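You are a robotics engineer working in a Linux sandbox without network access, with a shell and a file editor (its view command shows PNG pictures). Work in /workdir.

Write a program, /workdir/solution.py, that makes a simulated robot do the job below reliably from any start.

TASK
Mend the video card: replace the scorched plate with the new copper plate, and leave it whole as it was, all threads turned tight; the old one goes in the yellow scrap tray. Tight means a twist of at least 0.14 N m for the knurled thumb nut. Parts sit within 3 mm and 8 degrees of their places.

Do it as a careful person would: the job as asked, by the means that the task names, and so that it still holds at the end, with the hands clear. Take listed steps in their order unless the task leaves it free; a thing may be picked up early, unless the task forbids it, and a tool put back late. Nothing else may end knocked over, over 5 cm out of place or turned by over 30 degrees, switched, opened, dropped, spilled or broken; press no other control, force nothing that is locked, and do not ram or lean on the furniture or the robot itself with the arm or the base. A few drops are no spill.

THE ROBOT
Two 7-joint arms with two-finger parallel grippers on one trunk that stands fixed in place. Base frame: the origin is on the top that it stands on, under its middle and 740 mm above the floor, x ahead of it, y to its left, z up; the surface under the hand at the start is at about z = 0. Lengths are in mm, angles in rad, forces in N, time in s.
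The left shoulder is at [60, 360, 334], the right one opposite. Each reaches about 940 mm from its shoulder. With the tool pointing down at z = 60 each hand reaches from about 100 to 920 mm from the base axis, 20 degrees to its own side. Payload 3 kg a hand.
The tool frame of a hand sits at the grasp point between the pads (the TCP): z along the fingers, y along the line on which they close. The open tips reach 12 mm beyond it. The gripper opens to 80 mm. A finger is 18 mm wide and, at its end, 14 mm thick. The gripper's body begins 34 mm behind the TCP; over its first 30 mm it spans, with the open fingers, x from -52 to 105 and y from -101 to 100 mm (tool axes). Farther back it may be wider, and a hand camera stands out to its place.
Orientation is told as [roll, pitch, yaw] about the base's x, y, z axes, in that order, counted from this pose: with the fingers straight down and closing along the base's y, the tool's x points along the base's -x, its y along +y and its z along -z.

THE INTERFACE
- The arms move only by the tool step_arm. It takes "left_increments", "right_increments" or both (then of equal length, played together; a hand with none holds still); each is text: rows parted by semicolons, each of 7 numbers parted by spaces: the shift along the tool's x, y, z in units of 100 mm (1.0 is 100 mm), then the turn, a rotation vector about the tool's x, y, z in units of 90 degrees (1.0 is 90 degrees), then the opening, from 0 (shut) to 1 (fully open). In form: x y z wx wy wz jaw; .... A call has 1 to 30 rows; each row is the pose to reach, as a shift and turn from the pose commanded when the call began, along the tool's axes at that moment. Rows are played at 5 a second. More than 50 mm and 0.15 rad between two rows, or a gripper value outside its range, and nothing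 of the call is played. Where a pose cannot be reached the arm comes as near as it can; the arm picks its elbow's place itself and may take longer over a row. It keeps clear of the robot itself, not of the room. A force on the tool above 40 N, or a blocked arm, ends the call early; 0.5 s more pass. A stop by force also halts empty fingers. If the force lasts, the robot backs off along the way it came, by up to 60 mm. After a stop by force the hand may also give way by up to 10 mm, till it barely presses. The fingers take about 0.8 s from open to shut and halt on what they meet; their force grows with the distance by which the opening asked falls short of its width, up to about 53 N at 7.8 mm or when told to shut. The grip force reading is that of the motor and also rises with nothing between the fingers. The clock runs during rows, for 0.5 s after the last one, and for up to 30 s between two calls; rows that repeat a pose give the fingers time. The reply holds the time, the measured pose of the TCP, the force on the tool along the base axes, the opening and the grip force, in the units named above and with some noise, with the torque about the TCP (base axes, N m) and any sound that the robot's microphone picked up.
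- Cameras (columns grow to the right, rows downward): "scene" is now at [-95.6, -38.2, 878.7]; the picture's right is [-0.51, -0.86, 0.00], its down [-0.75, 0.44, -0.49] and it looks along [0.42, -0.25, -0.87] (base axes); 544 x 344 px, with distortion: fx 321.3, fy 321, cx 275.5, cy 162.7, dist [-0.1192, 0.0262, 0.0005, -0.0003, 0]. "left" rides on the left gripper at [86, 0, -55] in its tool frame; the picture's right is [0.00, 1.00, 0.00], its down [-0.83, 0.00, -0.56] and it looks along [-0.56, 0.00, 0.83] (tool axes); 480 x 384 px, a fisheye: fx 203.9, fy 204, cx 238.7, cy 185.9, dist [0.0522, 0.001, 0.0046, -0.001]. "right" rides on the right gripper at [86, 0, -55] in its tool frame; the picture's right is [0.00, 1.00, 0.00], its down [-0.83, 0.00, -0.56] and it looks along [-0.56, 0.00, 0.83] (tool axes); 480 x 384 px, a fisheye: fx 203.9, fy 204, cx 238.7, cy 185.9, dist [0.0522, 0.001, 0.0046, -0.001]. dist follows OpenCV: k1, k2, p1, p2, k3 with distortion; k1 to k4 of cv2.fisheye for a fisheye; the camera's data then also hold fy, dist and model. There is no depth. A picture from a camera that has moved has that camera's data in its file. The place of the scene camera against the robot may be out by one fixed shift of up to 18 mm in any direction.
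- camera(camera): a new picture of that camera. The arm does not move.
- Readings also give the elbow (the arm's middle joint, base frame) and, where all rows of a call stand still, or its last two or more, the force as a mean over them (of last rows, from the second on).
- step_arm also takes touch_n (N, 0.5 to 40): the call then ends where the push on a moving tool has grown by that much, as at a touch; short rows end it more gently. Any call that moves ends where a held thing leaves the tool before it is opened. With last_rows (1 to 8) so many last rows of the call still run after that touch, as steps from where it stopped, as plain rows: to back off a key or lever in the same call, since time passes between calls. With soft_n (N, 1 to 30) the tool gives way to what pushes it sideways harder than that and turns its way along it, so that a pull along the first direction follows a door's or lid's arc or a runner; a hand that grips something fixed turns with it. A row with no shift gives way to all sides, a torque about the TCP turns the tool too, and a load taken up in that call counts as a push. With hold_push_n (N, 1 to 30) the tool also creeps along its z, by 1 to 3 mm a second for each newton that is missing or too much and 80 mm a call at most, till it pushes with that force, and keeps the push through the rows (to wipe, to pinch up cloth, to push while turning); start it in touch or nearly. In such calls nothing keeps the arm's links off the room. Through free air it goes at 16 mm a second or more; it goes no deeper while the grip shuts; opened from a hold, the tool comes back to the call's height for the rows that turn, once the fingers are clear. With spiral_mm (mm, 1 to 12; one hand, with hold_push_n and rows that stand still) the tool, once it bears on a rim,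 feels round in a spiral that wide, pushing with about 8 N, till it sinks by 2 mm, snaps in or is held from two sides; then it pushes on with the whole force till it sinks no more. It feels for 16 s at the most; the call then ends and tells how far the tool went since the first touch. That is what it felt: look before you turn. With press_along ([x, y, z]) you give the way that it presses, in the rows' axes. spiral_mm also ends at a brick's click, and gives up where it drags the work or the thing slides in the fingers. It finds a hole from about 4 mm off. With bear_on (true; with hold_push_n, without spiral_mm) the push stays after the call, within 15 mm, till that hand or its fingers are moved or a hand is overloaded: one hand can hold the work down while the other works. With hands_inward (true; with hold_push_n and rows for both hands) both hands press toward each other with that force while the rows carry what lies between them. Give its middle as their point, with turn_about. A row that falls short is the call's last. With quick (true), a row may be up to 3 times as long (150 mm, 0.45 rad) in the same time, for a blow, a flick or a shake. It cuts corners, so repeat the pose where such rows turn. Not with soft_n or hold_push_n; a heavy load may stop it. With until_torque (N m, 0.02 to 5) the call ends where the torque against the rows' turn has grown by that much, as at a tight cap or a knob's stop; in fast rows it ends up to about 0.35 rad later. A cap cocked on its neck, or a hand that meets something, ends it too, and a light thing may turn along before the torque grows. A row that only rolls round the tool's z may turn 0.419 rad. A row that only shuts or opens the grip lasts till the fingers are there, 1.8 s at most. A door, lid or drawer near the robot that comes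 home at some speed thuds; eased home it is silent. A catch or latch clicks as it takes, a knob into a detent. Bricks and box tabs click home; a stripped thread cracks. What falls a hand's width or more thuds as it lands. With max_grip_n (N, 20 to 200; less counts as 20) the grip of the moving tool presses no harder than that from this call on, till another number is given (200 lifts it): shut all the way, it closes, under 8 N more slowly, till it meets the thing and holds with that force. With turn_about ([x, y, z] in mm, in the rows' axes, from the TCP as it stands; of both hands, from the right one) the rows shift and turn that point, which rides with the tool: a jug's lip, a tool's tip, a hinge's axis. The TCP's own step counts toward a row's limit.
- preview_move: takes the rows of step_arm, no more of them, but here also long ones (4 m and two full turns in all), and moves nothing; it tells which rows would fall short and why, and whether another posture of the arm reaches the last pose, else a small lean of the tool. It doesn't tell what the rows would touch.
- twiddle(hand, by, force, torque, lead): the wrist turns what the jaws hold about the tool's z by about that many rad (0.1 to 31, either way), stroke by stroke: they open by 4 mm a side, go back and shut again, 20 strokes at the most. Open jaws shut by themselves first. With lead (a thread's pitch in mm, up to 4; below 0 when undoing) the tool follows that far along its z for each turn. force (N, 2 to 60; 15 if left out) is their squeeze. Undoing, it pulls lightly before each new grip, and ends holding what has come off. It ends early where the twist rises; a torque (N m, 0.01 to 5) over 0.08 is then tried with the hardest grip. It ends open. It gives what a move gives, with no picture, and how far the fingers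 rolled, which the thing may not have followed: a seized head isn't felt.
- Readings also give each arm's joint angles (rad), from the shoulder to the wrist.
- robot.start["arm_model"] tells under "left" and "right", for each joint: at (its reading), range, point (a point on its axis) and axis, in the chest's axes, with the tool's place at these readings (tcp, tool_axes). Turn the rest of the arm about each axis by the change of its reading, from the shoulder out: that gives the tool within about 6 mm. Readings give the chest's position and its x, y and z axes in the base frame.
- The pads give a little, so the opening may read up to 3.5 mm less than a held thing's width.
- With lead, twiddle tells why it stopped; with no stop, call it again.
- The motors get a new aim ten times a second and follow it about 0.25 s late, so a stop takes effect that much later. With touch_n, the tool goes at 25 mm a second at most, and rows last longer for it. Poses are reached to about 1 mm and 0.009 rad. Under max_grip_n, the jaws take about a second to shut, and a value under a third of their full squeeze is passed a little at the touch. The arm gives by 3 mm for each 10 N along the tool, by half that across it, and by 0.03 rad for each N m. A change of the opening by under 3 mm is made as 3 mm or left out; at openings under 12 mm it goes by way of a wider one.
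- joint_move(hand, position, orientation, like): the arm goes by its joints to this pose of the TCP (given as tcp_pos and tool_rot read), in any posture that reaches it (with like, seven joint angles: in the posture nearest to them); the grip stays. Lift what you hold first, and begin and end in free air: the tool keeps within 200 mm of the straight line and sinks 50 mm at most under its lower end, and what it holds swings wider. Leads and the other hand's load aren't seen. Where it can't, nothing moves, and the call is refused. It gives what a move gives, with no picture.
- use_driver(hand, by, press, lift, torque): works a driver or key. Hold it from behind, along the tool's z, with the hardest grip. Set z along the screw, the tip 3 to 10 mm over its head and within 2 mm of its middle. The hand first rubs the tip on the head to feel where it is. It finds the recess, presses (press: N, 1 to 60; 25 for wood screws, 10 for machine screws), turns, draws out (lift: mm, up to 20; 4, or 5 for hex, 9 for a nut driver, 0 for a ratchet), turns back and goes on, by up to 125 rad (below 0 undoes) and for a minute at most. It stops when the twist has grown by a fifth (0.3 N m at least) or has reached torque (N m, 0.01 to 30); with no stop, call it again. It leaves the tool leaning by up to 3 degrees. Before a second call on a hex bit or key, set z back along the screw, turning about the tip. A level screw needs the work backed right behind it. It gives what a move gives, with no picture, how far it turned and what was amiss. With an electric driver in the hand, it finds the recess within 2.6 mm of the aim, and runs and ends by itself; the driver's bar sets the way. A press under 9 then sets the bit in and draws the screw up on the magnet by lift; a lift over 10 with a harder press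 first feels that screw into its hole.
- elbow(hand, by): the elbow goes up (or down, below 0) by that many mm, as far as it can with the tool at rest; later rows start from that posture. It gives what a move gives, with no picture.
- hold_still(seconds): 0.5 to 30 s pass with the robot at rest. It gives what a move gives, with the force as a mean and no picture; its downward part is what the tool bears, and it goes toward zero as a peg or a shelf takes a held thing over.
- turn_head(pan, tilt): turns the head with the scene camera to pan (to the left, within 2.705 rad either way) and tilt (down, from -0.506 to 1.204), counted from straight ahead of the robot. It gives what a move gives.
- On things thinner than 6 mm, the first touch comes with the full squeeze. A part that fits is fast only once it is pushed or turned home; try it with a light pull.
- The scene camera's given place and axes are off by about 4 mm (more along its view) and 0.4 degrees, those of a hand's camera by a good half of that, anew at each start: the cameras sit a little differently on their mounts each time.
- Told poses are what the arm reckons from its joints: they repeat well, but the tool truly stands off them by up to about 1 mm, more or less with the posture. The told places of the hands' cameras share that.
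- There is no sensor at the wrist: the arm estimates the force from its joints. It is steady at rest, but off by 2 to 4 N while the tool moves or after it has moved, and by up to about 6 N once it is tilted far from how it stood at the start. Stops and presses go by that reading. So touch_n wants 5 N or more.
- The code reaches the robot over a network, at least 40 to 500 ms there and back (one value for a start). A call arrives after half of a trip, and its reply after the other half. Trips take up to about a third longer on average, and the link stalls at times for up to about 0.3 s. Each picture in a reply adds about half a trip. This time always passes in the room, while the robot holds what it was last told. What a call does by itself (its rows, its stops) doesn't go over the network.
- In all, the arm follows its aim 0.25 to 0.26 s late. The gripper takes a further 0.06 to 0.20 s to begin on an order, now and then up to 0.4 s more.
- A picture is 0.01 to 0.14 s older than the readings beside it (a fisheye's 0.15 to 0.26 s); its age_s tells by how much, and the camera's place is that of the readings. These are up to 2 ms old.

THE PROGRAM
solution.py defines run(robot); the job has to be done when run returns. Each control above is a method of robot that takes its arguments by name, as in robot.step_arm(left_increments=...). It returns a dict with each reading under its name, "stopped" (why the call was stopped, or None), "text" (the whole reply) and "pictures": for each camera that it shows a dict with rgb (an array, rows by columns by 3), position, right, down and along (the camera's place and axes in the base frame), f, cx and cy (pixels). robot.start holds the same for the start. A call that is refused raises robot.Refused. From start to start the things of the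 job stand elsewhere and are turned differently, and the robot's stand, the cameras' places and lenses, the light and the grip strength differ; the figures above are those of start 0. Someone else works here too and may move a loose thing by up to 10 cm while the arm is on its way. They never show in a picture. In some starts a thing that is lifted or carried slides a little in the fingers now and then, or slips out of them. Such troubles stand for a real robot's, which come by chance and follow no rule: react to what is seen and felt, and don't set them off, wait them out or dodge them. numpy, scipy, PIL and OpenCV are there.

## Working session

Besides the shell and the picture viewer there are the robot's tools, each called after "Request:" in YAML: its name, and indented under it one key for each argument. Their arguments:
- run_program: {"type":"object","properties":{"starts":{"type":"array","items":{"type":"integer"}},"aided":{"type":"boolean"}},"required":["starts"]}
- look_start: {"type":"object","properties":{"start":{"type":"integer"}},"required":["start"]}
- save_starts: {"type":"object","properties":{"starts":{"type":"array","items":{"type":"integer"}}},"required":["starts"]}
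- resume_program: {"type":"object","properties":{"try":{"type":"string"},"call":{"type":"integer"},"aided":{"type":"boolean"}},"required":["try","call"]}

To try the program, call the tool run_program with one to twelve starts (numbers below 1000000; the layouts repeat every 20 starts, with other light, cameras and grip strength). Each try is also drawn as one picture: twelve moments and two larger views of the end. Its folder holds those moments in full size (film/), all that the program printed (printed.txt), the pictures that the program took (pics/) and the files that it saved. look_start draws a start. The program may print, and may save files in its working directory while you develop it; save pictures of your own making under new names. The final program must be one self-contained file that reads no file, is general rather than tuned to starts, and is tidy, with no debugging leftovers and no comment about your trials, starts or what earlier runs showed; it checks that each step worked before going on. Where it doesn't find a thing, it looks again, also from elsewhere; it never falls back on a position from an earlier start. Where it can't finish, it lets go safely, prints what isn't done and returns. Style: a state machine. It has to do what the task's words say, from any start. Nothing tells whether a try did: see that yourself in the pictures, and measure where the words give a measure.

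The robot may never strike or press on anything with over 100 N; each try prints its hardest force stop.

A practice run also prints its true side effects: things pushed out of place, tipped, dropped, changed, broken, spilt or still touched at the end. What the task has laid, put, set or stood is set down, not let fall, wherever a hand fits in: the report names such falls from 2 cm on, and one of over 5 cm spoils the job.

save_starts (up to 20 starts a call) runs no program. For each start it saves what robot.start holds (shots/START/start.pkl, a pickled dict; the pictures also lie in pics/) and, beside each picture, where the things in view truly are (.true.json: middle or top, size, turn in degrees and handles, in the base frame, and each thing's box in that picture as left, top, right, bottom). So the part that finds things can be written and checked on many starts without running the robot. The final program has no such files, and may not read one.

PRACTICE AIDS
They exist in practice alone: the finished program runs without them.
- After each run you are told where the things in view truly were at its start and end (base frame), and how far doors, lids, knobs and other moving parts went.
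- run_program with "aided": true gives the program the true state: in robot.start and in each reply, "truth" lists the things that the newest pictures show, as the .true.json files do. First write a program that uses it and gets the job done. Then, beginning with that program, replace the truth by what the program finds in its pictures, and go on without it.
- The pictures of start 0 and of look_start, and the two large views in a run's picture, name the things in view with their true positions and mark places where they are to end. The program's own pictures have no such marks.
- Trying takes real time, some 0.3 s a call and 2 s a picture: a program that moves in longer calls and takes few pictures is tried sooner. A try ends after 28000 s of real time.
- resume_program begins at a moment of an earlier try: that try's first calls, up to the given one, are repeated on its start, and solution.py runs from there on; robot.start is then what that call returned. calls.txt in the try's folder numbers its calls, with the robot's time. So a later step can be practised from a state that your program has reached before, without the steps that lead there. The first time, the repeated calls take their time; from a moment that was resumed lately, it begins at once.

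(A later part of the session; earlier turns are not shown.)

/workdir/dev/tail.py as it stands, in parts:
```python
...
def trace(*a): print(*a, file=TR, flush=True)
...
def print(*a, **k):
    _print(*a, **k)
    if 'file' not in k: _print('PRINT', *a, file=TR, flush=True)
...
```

```bash
cd /workdir; sed -n '86,98p;394,409p' runs/032_start107/trace.txt | cut -c1-280; echo; sed -n '376,392p;1286,1294p;1601,1614p;1869,1883p' runs/032_start119/trace.txt | cut -c1-280
```

```text
   #69 t143 l rows7  [266.6, -63.5, 74.1] [-0.002, 0.002, 0.501] F [1.0, 1.7, -0.5] Mz 0.1 w 35.6 [ 1.12  0.3  -0.01  2.49  0.01  0.36  1.61]  
PRINT Trouble at "take the thumb nuts off": the first nut slipped out of the fingers.
== RECOVER first nut left t143
   #70 t144 l rows2  [266.7, -63.2, 114.6] [-0.002, 0.002, 0.492] F [1.4, -0.7, -1.5] Mz -0.05 w 35.6 [ 1.12  0.18 -0.    2.5   0.01  0.46  1.6 ]  
  plans 72 0.0s [ 1.01  0.09  0.11  2.5  -0.02  0.55  1.63] slack 81.0
   #71 t146 l joint_move  [266.7, -63.2, 149.7] [-0.002, 0.002, 0.501] F [2.3, -0.5, 0.5] Mz 0.04 w 35.6 [ 0.98  0.09  0.13  2.5  -0.02  0.55  1.63] dev 0.02 
   #73 t147 l rows3  [266.7, -63.3, 149.5] [-0.002, 0.002, 0.501] F [2.4, -0.5, 0.6] Mz 0.04 w 79.9 [ 0.98  0.1   0.13  2.5  -0.02  0.55  1.63]  
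   #74 picture 11 nut [195.0, 156.0, 64.0] y-90.0 t0; nut [233.0, -111.0, 9.0] y-7.0 t90
   #75 t150 l joint_move  [266.9, -63.5, 149.3] [-0.003, 0.003, -0.845] F [1.5, 2.3, -1.1] Mz 0.08 w 79.9 [ 0.87  0.1   0.24  2.49 -0.04  0.55  0.3 ] dev 0.11 
   #76 t152 l rows3  [266.8, -63.5, 149.3] [-0.004, 0.004, -0.843] F [1.4, 2.3, -1.0] Mz 0.08 w 79.9 [ 0.87  0.1   0.24  2.49 -0.04  0.55  0.3 ]  
   #77 picture 12 nut [195.0, 156.0, 64.0] y-90.0 t0; nut [233.0, -111.0, 9.0] y-7.0 t90
   #78 t155 l joint_move  [266.1, -63.2, 148.9] [-0.002, 0.0, -2.197] F [2.4, 0.1, -0.7] Mz 0.0 w 79.9 [ 0.9   0.1   0.22  2.5  -0.04  0.55 -1.05] dev 0.08 
   #79 t156 l rows3  [266.1, -63.2, 148.9] [-0.002, 0.0, -2.196] F [2.3, 0.0, -0.8] Mz 0.0 w 79.9 [ 0.9   0.1   0.22  2.5  -0.04  0.55 -1.05]  
  fit LYING_NUT 4 [220.58 -23.56  14.74   0.    -0.   115.42] q0.05 moved [ -0.04   5.73  -6.51  -0.    -0.   -19.58]
  fit LYING_NUT 4 [ 220.64  -16.97   23.63   -0.      0.   -179.8 ] q0.12 moved [ 3.96 -2.5   2.38 -0.   -0.    0.2 ]
  fit LYING_NUT 4 [ 224.06  -21.77   23.13    0.      0.   -134.5 ] q0.12 moved [2.01 1.24 1.88 0.   0.   0.5 ]
  fit LYING_NUT 4 [ 218.11  -21.8     7.66   -0.     -0.   -105.04] q0.11 moved [  2.32  -6.5  -13.59   0.    -0.   -15.04]
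  fit LYING_NUT 4 [224.55 -16.83  16.71  -0.     0.   -43.03] q0.07 moved [-1.91  1.84 -4.54 -0.    0.    1.97]
== SET_NUT first nut left t160
  plans 287 3.4s [ 0.57  0.3   0.72  2.54  0.86 -0.02 -1.33] slack 1.9
   #84 t192 l joint_move  [236.7, -104.0, 129.2] [0.18, -0.213, -2.675] F [-0.1, -2.0, -0.4] Mz -0.01 w 79.9 [ 0.76  0.2   0.45  2.52  0.43  0.27 -1.87] dev 0.02 
   #85 t194 l joint_move  [233.7, -106.4, 115.3] [-0.005, -0.421, -1.688] F [1.9, -3.2, 0.7] Mz -0.13 w 79.9 [ 0.56  0.3   0.73  2.55  0.85 -0.02 -1.31] dev 0.02 
   #87 t196 l rows6  [233.6, -106.3, 45.9] [-0.004, -0.419, -1.693] F [3.0, -2.3, -1.8] Mz -0.03 w 37.6 [ 0.51  0.6   0.76  2.49  0.78 -0.24 -1.39]  
   #88 picture 15 nut [195.0, 156.0, 64.0] y-90.0 t0; nut [233.0, -111.0, 9.0] y-7.0 t90
  fit LYING_NUT 1 [ 233.25 -110.7     9.25    0.      0.     83.58] q0.70 moved [-2.85 -0.33 -0.    0.   -0.    0.6 ]
   #89 t197 l rows1  [233.3, -109.2, 34.1] [-0.004, -0.419, -1.684] F [3.1, -0.8, 0.5] Mz -0.07 w 37.6 [ 0.52  0.65  0.75  2.47  0.77 -0.27 -1.39]  
   #90 t199 l rows6 {'touch_n': 7} [233.6, -108.8, 19.6] [-0.005, -0.419, -1.684] F [1.6, 0.1, 1.0] Mz -0.04 w 37.6 [ 0.52  0.7   0.74  2.45  0.74 -0.3  -1.39]  stopped in row 6 (left hand): the force on the tool changed by as much as was asked; the commanded pose now lies on the
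   #91 t200 l rows2 {'touch_n': 7} [233.5, -108.6, 19.7] [-0.005, -0.419, -1.684] F [1.4, -1.0, 0.5] Mz -0.1 w 37.6 [ 0.52  0.7   0.74  2.45  0.74 -0.3  -1.39]  stopped in row 2 (left hand): the force on the tool changed by as much as was asked; the commanded pose now lies on the
PRINT Trouble at "put the thumb nuts back": the fingers met something at the first nut.

PRINT practice drop at row 8 of 11
   #101 t237 r rows11  [195.0, -116.6, 91.9] [0.002, -0.002, -1.571] F [1.4, 0.4, 0.0] Mz 0.28 w 35.5 [-0.06 -0.62  1.53  2.98  1.31  0.65  1.79]  
PRINT Trouble at "put the thumb nuts back": the first nut slipped out of the fingers.
== RECOVER first nut right t237
   #102 t238 r rows2  [195.4, -116.6, 114.8] [0.002, -0.002, -1.571] F [1.4, 0.2, -1.3] Mz 0.2 w 35.5 [ 0.07 -0.71  1.38  3.    1.22  0.74  1.85]  
  plans 100 0.1s [ 0.08 -0.81  1.3   2.9   1.1   0.9   0.95] slack 19.4
   #103 t240 r joint_move  [197.0, -56.9, 148.7] [0.056, 0.126, -1.498] F [0.4, -0.6, -0.1] Mz 0.2 w 35.5 [ 0.1  -0.75  1.33  2.91  1.26  0.74  1.81] dev 0.04 
   #104 t242 r joint_move  [194.6, -76.7, 150.5] [0.0, 0.004, -0.569] F [-0.1, 0.5, -0.6] Mz 0.27 w 35.5 [ 0.1  -0.77  1.28  2.9   1.07  0.86  0.97] dev 0.04 
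   #106 t244 r rows3  [194.6, -76.6, 150.4] [0.0, 0.003, -0.573] F [0.0, 0.5, -0.5] Mz 0.26 w 79.9 [ 0.1  -0.77  1.28  2.9   1.07  0.86  0.97]  
   #107 picture 17 nut [195.0, 56.0, 64.0] y-90.0 t0; nut [266.0, -254.0, 9.0] y-70.0 t90
   #108 t248 r joint_move  [194.4, -77.0, 150.3] [0.007, 0.002, 0.775] F [1.3, 0.0, -2.0] Mz 0.23 w 79.9 [ 0.13 -0.72  1.24  2.91  1.03  0.82 -0.35] dev 0.05 
   #109 t249 r rows3  [194.5, -77.0, 150.3] [0.007, 0.002, 0.773] F [1.4, 0.0, -2.1] Mz 0.24 w 79.9 [ 0.13 -0.72  1.24  2.91  1.03  0.82 -0.35]  
   #110 picture 18 nut [195.0, 56.0, 64.0] y-90.0 t0; nut [266.0, -254.0, 9.0] y-70.0 t90
   #111 t252 r joint_move  [194.6, -76.3, 150.2] [0.001, 0.0, 2.127] F [0.8, 0.7, 0.4] Mz 0.31 w 79.9 [ 0.09 -0.78  1.29  2.9   1.08  0.88 -1.73] dev 0.02 
   #112 t253 r rows3  [194.6, -76.4, 150.2] [0.002, 0.0, 2.126] F [0.7, 0.8, 0.4] Mz 0.32 w 79.9 [ 0.09 -0.78  1.29  2.9   1.08  0.88 -1.73]  
   #113 picture 19 nut [195.0, 56.0, 64.0] y-90.0 t0; nut [266.0, -254.0, 9.0] y-70.0 t90
   #114 t257 r joint_move  [194.7, -76.7, 150.6] [-0.002, -0.002, -2.804] F [1.0, 0.1, 0.3] Mz 0.14 w 79.9 [ 0.14 -0.7   1.23  2.91  1.01  0.8  -3.04] dev 0.07 
  fit LYING_NUT 4 [ 268.65 -253.43   12.94    0.      0.    152.96] q0.30 moved [ 9.18  8.43  3.69  0.   -0.   17.96]
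  fit LYING_NUT 4 [ 273.01 -255.95    1.32    0.     -0.    152.89] q0.24 moved [  8.09   1.99  -7.93  -0.    -0.   -27.11]
  fit LYING_NUT 4 [ 269.78 -253.62    9.78    0.      0.   -160.02] q0.57 moved [  7.76  -8.24   0.53  -0.     0.   -25.02]
  fit LYING_NUT 4 [ 270.31 -257.64    5.95    0.     -0.    -91.96] q0.35 moved [  3.67 -10.79  -3.3    0.    -0.    -1.96]
  fit LYING_NUT 4 [ 273.93 -258.66   10.75   -0.     -0.    -51.58] q0.38 moved [-1.74 -8.39  1.5  -0.   -0.   -6.58]
== SET_NUT first nut right t366
  plans 0 0.1s
  plans 0 0.1s
PRINT Trouble at "put the thumb nuts back": the arm found no way.
== SET_NUT first nut left t527
  plans 65 2.7s [0.39 0.88 0.82 1.76 0.09 0.85 1.31] slack 26.7
   #215 t533 l joint_move  [261.7, -36.9, 181.9] [0.11, -0.173, 2.939] F [-1.9, -0.7, -1.2] Mz -0.12 w 79.9 [-0.73  0.17  1.77  2.55  0.06  0.66 -2.35] dev 0.03 
   #216 t534 l joint_move  [342.0, 10.5, 187.5] [-0.056, -0.37, -2.714] F [-1.0, 0.9, -0.5] Mz 0.16 w 79.9 [-0.72  0.5   1.5   2.43 -0.22  0.87 -1.75] dev 0.02 
   #217 t537 l joint_move  [341.8, -87.7, 199.3] [-0.447, -0.281, -1.648] F [0.0, 2.3, -1.4] Mz 0.13 w 79.9 [-0.34  0.61  1.26  2.21 -0.09  0.86 -0.75] dev 0.01 
   #218 t539 l joint_move  [319.6, -176.3, 173.3] [-0.583, 0.27, -0.764] F [0.1, 0.8, -0.2] Mz 0.17 w 79.9 [0.04 0.73 1.03 1.98 0.02 0.86 0.27] dev 0.03 
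   #219 t542 l joint_move  [271.5, -252.9, 114.9] [0.002, 0.68, 0.338] F [0.2, 2.7, -0.1] Mz 0.23 w 79.9 [0.41 0.87 0.79 1.76 0.12 0.85 1.29] dev 0.03 
   #221 t544 l rows6  [271.7, -253.3, 45.7] [0.005, 0.688, 0.337] F [-0.1, 0.4, 0.8] Mz 0.14 w 38.4 [0.47 1.   0.73 1.71 0.1  0.78 1.24]  
   #222 picture 41 nut [195.0, 56.0, 64.0] y-90.0 t0; nut [266.0, -254.0, 9.0] y-70.0 t90
  fit LYING_NUT 1 [ 269.07 -252.71    9.25    0.     -0.     19.16] q0.92 moved [-0.23  1.11 -0.    0.   -0.   -0.16]
   #223 t545 l rows1  [270.9, -252.1, 33.9] [0.002, 0.702, 0.335] F [0.6, 0.6, 0.6] Mz 0.14 w 38.4 [0.47 1.02 0.72 1.7  0.1  0.77 1.22]  
   #224 t547 l rows6 {'touch_n': 7} [272.1, -252.6, 28.0] [-0.002, 0.714, 0.334] F [-1.1, 1.1, -0.4] Mz 0.14 w 38.4 [0.47 1.04 0.72 1.69 0.1  0.77 1.21]  stopped in row 4 (left hand): the force on the tool changed by as much as was asked; the commanded pose now lies on the row's 
   #225 t548 l rows4 {'touch_n': 7} [271.3, -252.3, 26.9] [0.0, 0.712, 0.334] F [-2.3, 1.9, -1.2] Mz 0.31 w 38.4 [0.47 1.04 0.72 1.69 0.1  0.77 1.21]  stopped in row 3 (left hand): the force on the tool changed by as much as was asked; the commanded pose now lies on the row's lin
PRINT Trouble at "put the thumb nuts back": the fingers met something at the first nut.
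== SET_NUT first nut left t569
  plans 103 2.7s [0.48 0.81 0.72 1.76 0.14 0.85 1.27] slack 16.5
   #241 t602 l joint_move  [265.7, -249.5, 134.2] [-0.139, -0.169, -2.375] F [0.0, 1.4, -1.2] Mz 0.3 w 79.4 [ 0.55  0.72  0.74  1.78 -0.33  0.88 -1.  ] dev 0.01 
   #242 t604 l joint_move  [265.2, -249.1, 122.7] [-0.4, 0.138, -1.075] F [-0.6, 0.9, -1.7] Mz 0.21 w 79.4 [ 0.52  0.77  0.73  1.77 -0.1   0.87  0.14] dev 0.00 
   #243 t607 l joint_move  [271.0, -252.2, 114.9] [-0.005, 0.623, 0.307] F [-1.6, 1.7, 0.0] Mz 0.26 w 79.4 [0.5  0.81 0.71 1.76 0.16 0.85 1.25] dev 0.02 
   #245 t609 l rows6  [270.3, -252.4, 46.3] [0.003, 0.618, 0.31] F [-0.3, 2.3, 0.3] Mz 0.35 w 37.9 [0.55 0.93 0.64 1.72 0.13 0.78 1.22]  
   #246 picture 46 nut [195.0, 56.0, 64.0] y-90.0 t0; nut [266.0, -253.0, 9.0] y-71.0 t90
  fit LYING_NUT 1 [ 268.78 -252.1     9.25    0.     -0.     18.47] q0.78 moved [ 0.67  0.31 -0.    0.   -0.    0.84]
   #247 t611 l rows4  [270.6, -251.8, 33.9] [0.004, 0.618, 0.319] F [0.2, 0.7, 0.6] Mz 0.21 w 30.0 [0.56 0.95 0.63 1.71 0.13 0.75 1.22]  
   #248 t614 l rows6 {'touch_n': 7} [271.1, -252.1, 19.4] [0.0, 0.618, 0.323] F [-0.8, 0.7, 1.0] Mz 0.39 w 30.0 [0.57 0.98 0.62 1.7  0.13 0.73 1.21]  stopped in row 6 (left hand): the force on the tool changed by as much as was asked; the commanded pose now lies on the row's line
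   #249 t615 l rows2 {'touch_n': 7} [271.4, -251.8, 19.3] [-0.004, 0.62, 0.319] F [-1.8, 1.1, 5.3] Mz 0.37 w 30.0 [0.57 0.98 0.62 1.7  0.13 0.73 1.21]  
   #250 t616 l rows3  [271.5, -252.0, 19.3] [-0.005, 0.618, 0.319] F [-0.8, 3.5, 9.4] Mz 0.17 w 30.0 [0.57 0.98 0.62 1.7  0.13 0.73 1.2 ]  
   #251 t618 l rows3  [271.8, -251.9, 19.1] [-0.007, 0.619, 0.318] F [-1.2, 1.7, 10.3] Mz 0.26 w 30.0 [0.56 0.98 0.62 1.7  0.13 0.73 1.2 ]  
   #252 t619 l rows3  [272.0, -251.4, 19.1] [-0.009, 0.619, 0.318] F [-0.5, 3.5, 14.3] Mz 0.28 w 30.0 [0.56 0.98 0.62 1.71 0.13 0.73 1.2 ]  
PRINT Trouble at "put the thumb nuts back": the hand did not get to its place.
```

```bash
cd /workdir; cat > dev/tr.py <<'EOF'
import sys,re
# tr.py RUN [from] : compact trace
L=open(f'/workdir/runs/{sys.argv[1]}/trace.txt').read().split('\n'); out=[]; last=None
a=int(sys.argv[2]) if len(sys.argv)>2 else 0; b=int(sys.argv[3]) if len(sys.argv)>3 else len(L)
for i,l in enumerate(L):
    if not a<=i+1<=b: continue
    if l.startswith('=='): out.append('\n%d %s'%(i+1,l[3:].replace(' nut','').replace('right','r').replace('left','l')))
    elif l.startswith('PRINT'): out.append(' !'+re.sub(r'Trouble at "[^"]*": ','',l[6:]))
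    elif l.startswith('  slide'): out.append(' slide%s'%l.split()[1])
    elif l.startswith('  insert'): out.append(' insert %s %s'%(l.split()[1],l.split()[3]))
    elif l.startswith('  plans 0'): out.append(' noplan')
    elif ' preview' in l: out.append(' short')
    elif ' picture' in l:
        t=re.findall(r'nut \[([^\]]*)\] y(\S*) t(\d+)',l); t=['(%s y%s t%s)'%(c.replace('.0','').replace(' ',''),y.replace('.0',''),k) for c,y,k in t if not (c.endswith('64.0') and k=='0')]
        if t and t!=last: out.append(' p%s%s'%(l.split()[2],''.join(t))); last=t
    elif re.match(r'  fit \S+ 1 ',l): m=re.match(r'  fit (\S+) 1 \[([^\]]*)\] (q\S+)',l); v=[float(x) for x in m.group(2).split()]; out.append(' %s[%.1f %.1f %.1f]%s'%(m.group(1)[0],*v[:3],m.group(3)))
    elif 'force on the tool' in l and 'touch_n' not in l: out.append(' FORCE@%d'%(i+1))
print(''.join(out))
EOF
for r in 100 111 105 106; do echo "#### $r"; python3 dev/tr.py 032_start$r; done
```

```text
#### 100

1 SURVEY None r t0
51 UNDO_NUT first r t58 N[244.2 -365.8 76.0]q1.00 p9(246,-366,88 y-75 t0) N[246.3 -365.6 101.2]q0.89 slide1.07
124 PARK_NUT first r t275 !practice drop at row 8 of 12 !the first nut slipped out of the fingers.
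131 RECOVER first r t291 p10(334,-428,9 y32 t90)
405 SET_NUT first r t317 noplan noplan !the arm found no way.
409 RECOVER first r t317 L[332.5 -426.5 9.0]q0.80 p19(334,-429,47 y32 t90) L[331.7 -425.9 50.4]q1.00 slide3.58 p20(347,-448,9 y-30 t90) L[347.7 -446.2 9.2]q0.85
688 SET_NUT first r t420 L[348.5 -444.8 9.2]q1.00 p22(346,-448,47 y-30 t90) L[347.9 -444.7 46.0]q0.92 slide1.07 p23(244,-366,88 y-40 t0) L[244.3 -366.5 91.2]q1.00 slide1.00 insert True 0.17 p24(245,-366,68 y-39 t0)
1032 TIGHTEN_NUT first r t482 N[244.8 -365.8 81.0]q0.91 !The first nut is tight with 0.27 N m. !cycle done 1
1143 UNDO_NUT second r t797 N[244.4 -194.1 76.0]q0.72 p28(245,-194,89 y8 t0) N[244.2 -193.8 101.6]q0.83 slide1.42
1177 PARK_NUT second r t888 !practice drop at row 2 of 19 !the second nut slipped out of the fingers.
1182 RECOVER second r t891 p29(184,-130,9 y-89 t90)
1500 SET_NUT second r t919 short L[178.7 -129.4 9.2]q0.72 p34(184,-129,63 y-88 t90) L[179.2 -129.2 63.4]q0.75 slide1.10 noplan p35(244,-194,86 y-67 t0) L[243.8 -193.9 86.5]q0.75 slide4.82 !the second nut slid in the fingers.
1540 RECOVER second r t991 p36(408,5,9 y90 t90) L[409.7 4.8 9.2]q0.93
1550 SET_NUT second r t1008 L[407.7 4.8 9.2]q0.72 p38(408,5,47 y90 t90) L[408.1 4.8 47.8]q0.75 slide0.53 p39(244,-194,92 y-67 t0) L[244.5 -193.4 92.2]q0.80 slide0.59 insert True -4.03 p40(245,-194,68 y-68 t0)
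1879 TIGHTEN_NUT second r t1073 N[244.4 -193.4 81.0]q1.00 !The second nut is tight with 0.21 N m. !cycle done 2 !The card is mended.
#### 111

1 SURVEY None r t0
52 UNDO_NUT first r t70 N[246.6 -464.9 76.0]q0.97 p9(245,-466,89 y-83 t0) N[245.3 -465.6 101.1]q0.89 slide0.39
100 PARK_NUT first r t191 !practice drop at row 2 of 13 !the first nut slipped out of the fingers.
107 RECOVER first r t206 p10(336,-584,9 y61 t90)
963 SET_NUT first r t335 noplan noplan !the arm found no way.
967 RECOVER first r t335 L[337.4 -588.0 9.2]q0.80 p27(336,-584,47 y58 t90) L[338.8 -587.7 42.8]q0.86 slide3.87 p28(364,-544,9 y90 t90) L[367.6 -543.6 9.2]q0.88
1244 SET_NUT first r t440 L[368.4 -543.0 9.2]q0.75 p30(363,-543,47 y91 t90) L[367.4 -543.0 48.1]q0.92 slide1.68 p31(246,-466,92 y-173 t0) L[247.1 -465.2 96.2]q0.93 slide1.30 insert True 1.73 p32(245,-466,68 y-172 t0)
1590 TIGHTEN_NUT first r t519 N[246.2 -465.4 81.0]q0.91 !The first nut is tight with 0.35 N m. !cycle done 1
1706 UNDO_NUT second r t784 N[246.3 -293.2 76.0]q1.00 p38(246,-295,89 y-15 t0) N[247.1 -294.4 101.5]q0.89 slide0.89
1775 PARK_NUT second r t1013 !practice drop at row 4 of 22 !the second nut slipped out of the fingers.
1780 RECOVER second r t1017 p39(340,-368,9 y-70 t90)
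2064 SET_NUT second r t1049 noplan noplan !the arm found no way.
2068 RECOVER second r t1049 p47(316,-431,9 y-68 t90) L[338.3 -368.5 9.2]q0.00 !the second nut is not where it was.
2336 RECOVER second r t1142
2544 SET_NUT second r t1166 noplan noplan !the arm found no way.
2548 RECOVER second r t1166 L[316.0 -431.5 9.0]q0.85 p57(316,-431,72 y-68 t90) L[314.8 -431.9 74.7]q1.00 slide3.18 p58(262,-574,9 y-90 t90) L[261.0 -574.1 9.2]q0.97
2836 SET_NUT second r t1284 noplan noplan !the arm found no way.
2840 RECOVER second r t1284
3151 SET_NUT second r t1314 noplan noplan !the arm found no way.
3155 RECOVER second r t1314 L[261.2 -573.7 9.2]q0.95 p67(262,-574,52 y-90 t90) L[260.1 -573.8 54.1]q1.00 slide2.67 p68(260,-591,9 y150 t90) L[262.0 -587.9 9.2]q0.89
3485 SET_NUT second r t1430 L[263.4 -586.8 9.2]q0.75 p70(261,-591,47 y150 t90) L[263.1 -587.7 49.7]q0.92 slide2.63 !the second nut slid in the fingers. p71(259,-653,9 y150 t90) L[261.9 -648.8 9.2]q1.00 !Not done: put the thumb nuts back; turn the thumb nuts tight; check the card.
#### 105

1 SURVEY None r t0
46 UNDO_NUT first l t60 N[194.3 -15.5 76.0]q0.88 p10(195,-15,89 y7 t0) N[194.5 -15.9 101.4]q1.00 slide1.32
80 PARK_NUT first l t154 !practice drop at row 9 of 13 !the first nut slipped out of the fingers.
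87 RECOVER first l t162 p11(296,-83,12 y20 t0)
340 SET_NUT first l t183 N[295.0 -82.0 24.0]q1.00 p16(296,-83,50 y20 t0) N[295.1 -82.7 62.7]q0.90 slide1.20 !practice drop at row 1 of 11 !the first nut slipped out of the fingers.
357 RECOVER first l t230 p17(268,-77,9 y87 t90)
668 SET_NUT first l t250 noplan noplan !the arm found no way.
672 RECOVER first l t250
1019 SET_NUT first r t399 noplan noplan !the arm found no way.
1023 RECOVER first r t399 p37(170,-115,9 y107 t90) L[264.5 -78.8 9.2]q0.00 !the first nut is not where it was.
1337 RECOVER first r t462
2107 SET_NUT first r t588 L[169.3 -116.5 9.2]q0.70 p51(170,-116,47 y108 t90) L[168.7 -116.8 49.6]q0.33 slideinf !the first nut slid in the fingers.
2129 RECOVER first r t645 p52(314,-95,9 y90 t90) L[311.2 -96.1 9.2]q0.93
2138 SET_NUT first r t659 L[310.6 -96.1 9.2]q0.86 p54(314,-96,47 y89 t90) L[311.3 -96.4 49.1]q0.83 slide2.02 p55(195,-16,118 y81 t0) L[194.1 -16.4 121.7]q1.00 slide0.67 insert True 0.10 p56(195,-16,68 y78 t0)
2479 TIGHTEN_NUT first r t728 N[194.7 -17.3 81.0]q0.94 !The first nut is tight with 0.27 N m. !cycle done 1
2530 UNDO_NUT second r t896 N[194.5 154.7 76.0]q1.00 p62(195,156,88 y0 t0) N[194.5 154.6 100.5]q0.89 slide0.72
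2568 PARK_NUT second r t996 !practice drop at row 5 of 11 !the second nut slipped out of the fingers.
2573 RECOVER second r t1000 p63(129,148,12 y8 t0)
2823 SET_NUT second r t1027 N[129.1 146.6 24.0]q1.00 p68(129,147,75 y16 t1) N[129.2 145.7 87.6]q0.95 slide0.57 !practice drop at row 0 of 7 !the second nut slipped out of the fingers.
2846 RECOVER second r t1084 p69(129,147,12 y16 t0)
3139 SET_NUT second r t1104 N[128.7 146.0 24.0]q1.00 p74(128,146,75 y23 t0) N[128.2 144.6 86.9]q0.94 slide0.22 p75(194,156,89 y22 t0) N[197.8 154.3 99.7]q0.78 slide3.05 !the second nut slid in the fingers.
3161 RECOVER second r t1162 p76(311,-96,12 y22 t0) N[310.9 -97.1 24.0]q1.00
3170 SET_NUT second r t1178 N[310.9 -96.7 24.0]q0.91 p78(311,-96,51 y22 t0) N[310.8 -97.5 63.4]q0.95 slide0.85 p79(194,157,89 y52 t0) N[194.0 155.9 101.4]q0.84 slide1.14 insert True -0.80 p80(195,156,68 y52 t0) N[194.7 154.6 81.0]q1.00
3199 TIGHTEN_NUT second r t1218 N[194.7 154.9 81.0]q1.00 !The second nut is tight with 0.30 N m. !cycle done 2 !The card is mended.
#### 106

1 SURVEY None r t0
51 UNDO_NUT first l t56 N[197.6 133.8 76.0]q0.97 p10(198,134,89 y-35 t0) N[197.1 134.4 100.8]q0.89 slide1.00
83 PARK_NUT first l t145 !practice drop at row 0 of 11 FORCE@88 !the first nut slipped out of the fingers.
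90 RECOVER first l t154 p11(197,134,68 y-33 t0)
401 UNDO_NUT first l t180 N[197.9 133.9 80.7]q1.00 p16(197,134,88 y-33 t0) N[197.7 134.7 100.4]q0.79 slide0.38
417 PARK_NUT first l t229 p17(184,15,12 y-79 t0) N[184.2 15.4 24.0]q1.00
426 SET_NUT first l t242 N[184.5 15.2 24.0]q1.00 p19(184,15,50 y-78 t0) N[184.8 14.9 62.4]q1.00 slide0.63 !practice drop at row 2 of 11 !the first nut slipped out of the fingers.
449 RECOVER first l t272 p20(187,41,12 y-78 t0)
723 SET_NUT first l t294 N[187.2 40.6 24.0]q1.00 p25(187,41,50 y-79 t0) N[187.5 41.8 62.4]q0.84 slide0.88 p26(198,134,89 y-95 t0) N[197.9 134.6 101.2]q0.89 slide0.44 insert True 0.00 p27(197,134,68 y-97 t0) N[197.8 134.3 81.0]q0.94
751 TIGHTEN_NUT first l t350 N[197.9 133.9 81.0]q1.00 !The first nut is tight with 0.18 N m. !cycle done 1
824 UNDO_NUT second l t540 N[319.5 255.6 76.0]q1.00 p30(319,255,88 y-45 t0) N[319.0 255.2 100.8]q1.00 slide0.80
860 PARK_NUT second l t636 !practice drop at row 1 of 11 !the second nut slipped out of the fingers.
865 RECOVER second l t639 p31(319,255,68 y-45 t0)
1156 UNDO_NUT second l t665 N[319.0 255.5 80.8]q0.94 p36(320,255,88 y-44 t0) N[319.9 256.1 99.7]q0.85 slide0.71
1172 PARK_NUT second l t715 p37(352,353,12 y-149 t0) N[353.0 353.6 24.0]q1.00
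1181 SET_NUT second l t730 N[352.7 354.0 24.0]q1.00 p39(354,354,50 y-143 t0) N[353.8 354.5 63.0]q0.79 slide0.62 !practice drop at row 6 of 11 !the second nut slipped out of the fingers.
1199 RECOVER second l t751 p40(288,340,9 y-141 t90)
1486 SET_NUT second l t767 noplan noplan !the arm found no way.
1490 RECOVER second l t767
1865 SET_NUT second r t923 noplan noplan !the arm found no way.
1869 RECOVER second r t923 p60(219,398,9 y-129 t90) L[288.5 337.9 9.2]q0.00 !the second nut is not where it was.
2142 RECOVER second r t983
3243 SET_NUT second r t1149 noplan noplan !the arm found no way.
3247 RECOVER second r t1149 noplan noplan
3544 SET_NUT second l t1235 L[222.0 395.6 9.0]q0.86 p81(219,398,49 y-129 t90) L[222.8 395.2 45.8]q0.90 slide2.40 p82(319,256,86 y52 t0) L[320.6 255.8 89.2]q1.00 slide2.45 insert True 1.80 p83(319,255,68 y53 t0)
3836 TIGHTEN_NUT second l t1293 N[319.4 255.8 81.0]q0.94 !The second nut is tight with 0.24 N m. !cycle done 2 !The card is mended.
```

```bash
cd /workdir; grep -v "^  fit" runs/032_start111/trace.txt | grep -n "" | awk -F: '$1>0' | grep -B22 -A1 "picture 47 " | cut -c1-220; echo; grep -v "^  fit" runs/032_start105/trace.txt | grep -B12 -A1 "picture 37 " | cut -c1-220;  echo; grep -v "^  fit" runs/032_start106/trace.txt | grep -B14 -A1 "picture 60 " | cut -c1-220
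```

```text
447:PRINT Trouble at "put the thumb nuts back": the arm found no way.
448:== RECOVER second nut right t1049
449:  plans 94 0.1s [-1.1  -0.82  1.33  2.88  1.12  0.91 -0.45] slack 23.0
450:   #411 t1081 r joint_move  [378.4, -436.9, 116.1] [-0.014, -0.349, -0.328] F [1.6, -0.5, 3.2] Mz 0.12 w 79.4 [-1.62 -0.12  1.72  2.79  2.15 -0.05 -1.71] dev 0.03 
451:   #412 t1083 r joint_move  [423.8, -403.5, 124.7] [0.12, -0.307, -0.269] F [0.7, -0.7, 0.3] Mz -0.01 w 79.4 [-1.37 -0.44  1.53  2.83  1.63  0.4  -1.09] dev 0.03 
452:   #413 t1085 r joint_move  [378.4, -368.1, 150.1] [0.002, -0.002, -0.338] F [0.9, -0.8, 1.0] Mz 0.03 w 79.4 [-1.09 -0.81  1.32  2.89  1.11  0.9  -0.44] dev 0.02 
453:   #415 t1087 r rows3  [378.7, -368.2, 150.1] [0.004, -0.002, -0.338] F [0.9, -0.8, 1.1] Mz 0.02 w 79.4 [-1.09 -0.81  1.32  2.88  1.11  0.9  -0.44]  
454:   #416 picture 43 nut [340.0, -368.0, 9.0] y-70.0 t90; nut [245.0, -466.0, 64.0] y104.0 t0
455:   #417 t1090 r joint_move  [378.5, -367.9, 149.7] [0.005, 0.002, -1.689] F [-0.7, 0.9, 0.0] Mz -0.03 w 79.4 [-1.07 -0.77  1.3   2.89  1.08  0.86  0.93] dev 0.04 
456:   #418 t1092 r rows3  [378.5, -367.8, 149.7] [0.005, 0.002, -1.688] F [-0.6, 0.9, 0.1] Mz -0.03 w 79.4 [-1.07 -0.76  1.3   2.89  1.08  0.86  0.93]  
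457:   #419 picture 44 nut [340.0, -368.0, 9.0] y-70.0 t90; nut [245.0, -466.0, 64.0] y104.0 t0
458:   #420 t1095 r joint_move  [378.4, -367.5, 149.4] [0.005, -0.004, -0.337] F [-0.3, 1.1, 1.4] Mz 0.06 w 79.4 [-1.09 -0.81  1.32  2.89  1.12  0.89 -0.44] dev 0.02 
459:   #421 t1098 r joint_move  [378.9, -367.8, 150.6] [0.002, -0.007, 1.012] F [1.4, -0.3, -0.1] Mz 0.13 w 79.4 [-1.06 -0.73  1.27  2.89  1.05  0.83 -1.75] dev 0.08 
460:   #422 t1099 r rows3  [378.9, -367.9, 150.7] [0.0, -0.007, 1.011] F [1.4, -0.3, -0.1] Mz 0.13 w 79.4 [-1.06 -0.73  1.27  2.89  1.05  0.83 -1.75]  
461:   #423 picture 45 nut [340.0, -368.0, 9.0] y-70.0 t90; nut [245.0, -466.0, 64.0] y104.0 t0
462:   #424 t1103 r joint_move  [378.9, -367.8, 150.5] [-0.005, 0.002, 2.363] F [0.3, 0.5, 1.4] Mz 0.04 w 79.4 [-1.05 -0.72  1.27  2.9   1.04  0.82 -3.1 ] dev 0.09 
463:   #425 t1104 r rows3  [378.9, -367.9, 150.5] [-0.005, 0.002, 2.361] F [0.5, 0.6, 1.4] Mz 0.04 w 79.4 [-1.05 -0.72  1.27  2.9   1.04  0.82 -3.09]  
464:   #426 picture 46 nut [340.0, -368.0, 9.0] y-70.0 t90; nut [245.0, -466.0, 64.0] y104.0 t0
465:  plans 309 3.3s [-1.17 -0.58  1.41  2.87  0.7   0.85 -0.81] slack 22.6
466:   #427 t1137 r joint_move  [358.6, -368.6, 130.3] [0.135, 0.077, 1.341] F [0.0, 0.7, 1.1] Mz 0.25 w 79.4 [-1.07 -0.58  1.29  2.89  0.8   0.79 -1.9 ] dev 0.07 
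467:   #428 t1140 r joint_move  [339.3, -368.2, 114.6] [0.002, 0.298, 0.33] F [0.5, 0.6, -1.3] Mz 0.19 w 79.4 [-1.15 -0.53  1.38  2.88  0.65  0.82 -0.77] dev 0.05 
468:   #430 t1142 r rows6  [338.7, -368.3, 45.2] [0.001, 0.3, 0.333] F [-1.4, -0.4, 0.9] Mz 0.19 w 38.1 [-1.75 -0.42  2.02  2.85  0.72  0.55 -0.79]  
469:   #431 picture 47 nut [316.0, -431.0, 9.0] y-68.0 t90; nut [245.0, -466.0, 64.0] y104.0 t0
470:PRINT Trouble at "put things right after a trouble": the second nut is not where it was.

   #167 picture 34 nut [195.0, 156.0, 64.0] y-90.0 t0; nut [268.0, -77.0, 9.0] y87.0 t90
   #168 t414 r joint_move  [264.0, -77.7, 149.1] [-0.002, -0.005, 0.644] F [1.6, -0.6, 0.0] Mz -0.03 w 79.9 [ 0.76 -0.22  0.21  2.89  0.09  0.47  0.24] dev 0.02 
   #169 t416 r joint_move  [263.9, -77.9, 149.4] [-0.002, 0.002, 1.999] F [0.3, -0.3, 0.5] Mz -0.06 w 79.9 [ 0.76 -0.23  0.21  2.89  0.09  0.47 -1.12] dev 0.00 
   #170 t418 r rows3  [263.9, -77.9, 149.4] [-0.002, 0.002, 1.997] F [0.4, -0.3, 0.6] Mz -0.06 w 79.9 [ 0.76 -0.23  0.21  2.89  0.09  0.47 -1.11]  
   #171 picture 35 nut [195.0, 156.0, 64.0] y-90.0 t0; nut [268.0, -77.0, 9.0] y87.0 t90
   #172 t422 r joint_move  [264.0, -77.7, 149.2] [-0.002, 0.0, -2.936] F [-0.3, -1.2, -0.6] Mz 0.04 w 79.9 [ 0.81 -0.22  0.15  2.89  0.08  0.47 -2.46] dev 0.06 
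   #173 t423 r rows3  [264.0, -77.7, 149.2] [-0.001, 0.0, -2.938] F [-0.4, -1.3, -0.7] Mz 0.03 w 79.9 [ 0.81 -0.22  0.15  2.89  0.08  0.47 -2.45]  
   #174 picture 36 nut [195.0, 156.0, 64.0] y-90.0 t0; nut [268.0, -77.0, 9.0] y87.0 t90
  plans 141 1.4s [0.29 0.11 0.46 2.59 0.48 0.96 0.43] slack 55.7
   #175 t457 r joint_move  [272.5, -91.3, 122.6] [0.285, 0.058, 1.637] F [0.4, -1.8, 0.8] Mz -0.09 w 79.9 [ 0.64 -0.05  0.22  2.74  0.27  0.71 -1.  ] dev 0.08 
   #176 t460 r joint_move  [267.2, -78.5, 114.9] [-0.002, 0.623, -0.056] F [0.2, -2.7, 1.5] Mz -0.16 w 79.9 [0.38 0.11 0.38 2.59 0.49 0.96 0.43] dev 0.08 
   #178 t462 r rows6  [266.9, -79.1, 46.3] [-0.002, 0.623, -0.052] F [0.7, -0.7, 1.8] Mz -0.08 w 38.2 [0.32 0.34 0.43 2.56 0.43 0.77 0.41]  
   #179 picture 37 nut [195.0, 156.0, 64.0] y-90.0 t0; nut [170.0, -115.0, 9.0] y107.0 t90
PRINT Trouble at "put things right after a trouble": the first nut is not where it was.

   #405 picture 57 nut [288.0, 340.0, 9.0] y-141.0 t90; nut [197.0, 134.0, 64.0] y172.0 t0
   #406 t934 r joint_move  [289.8, 298.1, 150.1] [0.0, 0.002, -2.939] F [0.4, -1.9, -0.8] Mz -0.03 w 79.9 [ 0.44  1.05  1.1   1.53 -0.98  1.19 -1.62] dev 0.04 stops so far: 2, the hardest at 48 N
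   #407 t935 r rows3  [290.1, 298.1, 150.2] [0.0, 0.002, -2.941] F [0.4, -1.7, -0.9] Mz -0.03 w 79.9 [ 0.44  1.05  1.1   1.53 -0.98  1.19 -1.62]  stops so far: 2, the hardest at 48 N
   #408 picture 58 nut [288.0, 340.0, 9.0] y-141.0 t90; nut [197.0, 134.0, 64.0] y172.0 t0
   #409 t938 r joint_move  [290.7, 297.8, 150.1] [0.002, 0.004, -1.586] F [-1.6, -1.1, -1.5] Mz -0.2 w 79.9 [ 0.43  1.06  1.11  1.53 -1.    1.19 -2.96] dev 0.02 stops so far: 2, the hardest at 48 N
   #410 t939 r rows3  [290.6, 297.8, 150.1] [0.002, 0.004, -1.588] F [-1.3, -1.2, -1.5] Mz -0.21 w 79.9 [ 0.43  1.06  1.11  1.53 -1.    1.19 -2.96]  stops so far: 2, the hardest at 48 N
   #411 picture 59 nut [288.0, 340.0, 9.0] y-141.0 t90; nut [197.0, 134.0, 64.0] y172.0 t0
  plans 7 0.8s [ 0.78  0.87  0.54  1.52 -0.18  0.73  2.03] slack 3.4
   #412 t972 r joint_move  [291.0, 296.3, 128.9] [-0.018, -0.056, -2.897] F [-0.7, -1.7, 0.3] Mz -0.2 w 79.9 [ 0.51  0.98  0.94  1.54 -0.8   1.07 -1.75] dev 0.04 stops so far: 2, the hardest at 48 N
   #413 t974 r joint_move  [303.7, 296.9, 115.8] [0.075, -0.072, 2.049] F [-1.0, -2.4, 0.5] Mz -0.04 w 79.9 [ 0.56  0.94  0.82  1.53 -0.65  0.98 -0.52] dev 0.02 stops so far: 2, the hardest at 48 N
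   #414 t977 r joint_move  [328.5, 297.5, 112.8] [0.138, 0.03, 0.707] F [-0.3, -1.4, -0.5] Mz -0.12 w 79.9 [ 0.61  0.9   0.69  1.54 -0.51  0.88  0.71] dev 0.01 stops so far: 2, the hardest at 48 N
   #415 t979 r joint_move  [364.4, 299.0, 120.4] [0.061, 0.18, -0.655] F [-1.5, -2.2, -1.5] Mz -0.25 w 79.9 [ 0.69  0.83  0.52  1.53 -0.3   0.78  1.91] dev 0.04 stops so far: 2, the hardest at 48 N
   #416 t981 r joint_move  [289.0, 337.2, 115.3] [0.002, 0.298, -0.783] F [0.7, -1.6, 0.5] Mz -0.09 w 79.9 [ 0.8   0.86  0.51  1.52 -0.15  0.73  2.02] dev 0.03 stops so far: 2, the hardest at 48 N
   #418 t983 r rows6  [288.9, 337.1, 45.5] [0.002, 0.298, -0.782] F [-0.4, -0.3, -0.3] Mz -0.09 w 38.6 [0.95 0.94 0.33 1.49 0.02 0.63 1.89]  stops so far: 2, the hardest at 48 N
   #419 picture 60 nut [219.0, 398.0, 9.0] y-129.0 t90; nut [197.0, 134.0, 64.0] y172.0 t0
PRINT Trouble at "put things right after a trouble": the second nut is not where it was.
```

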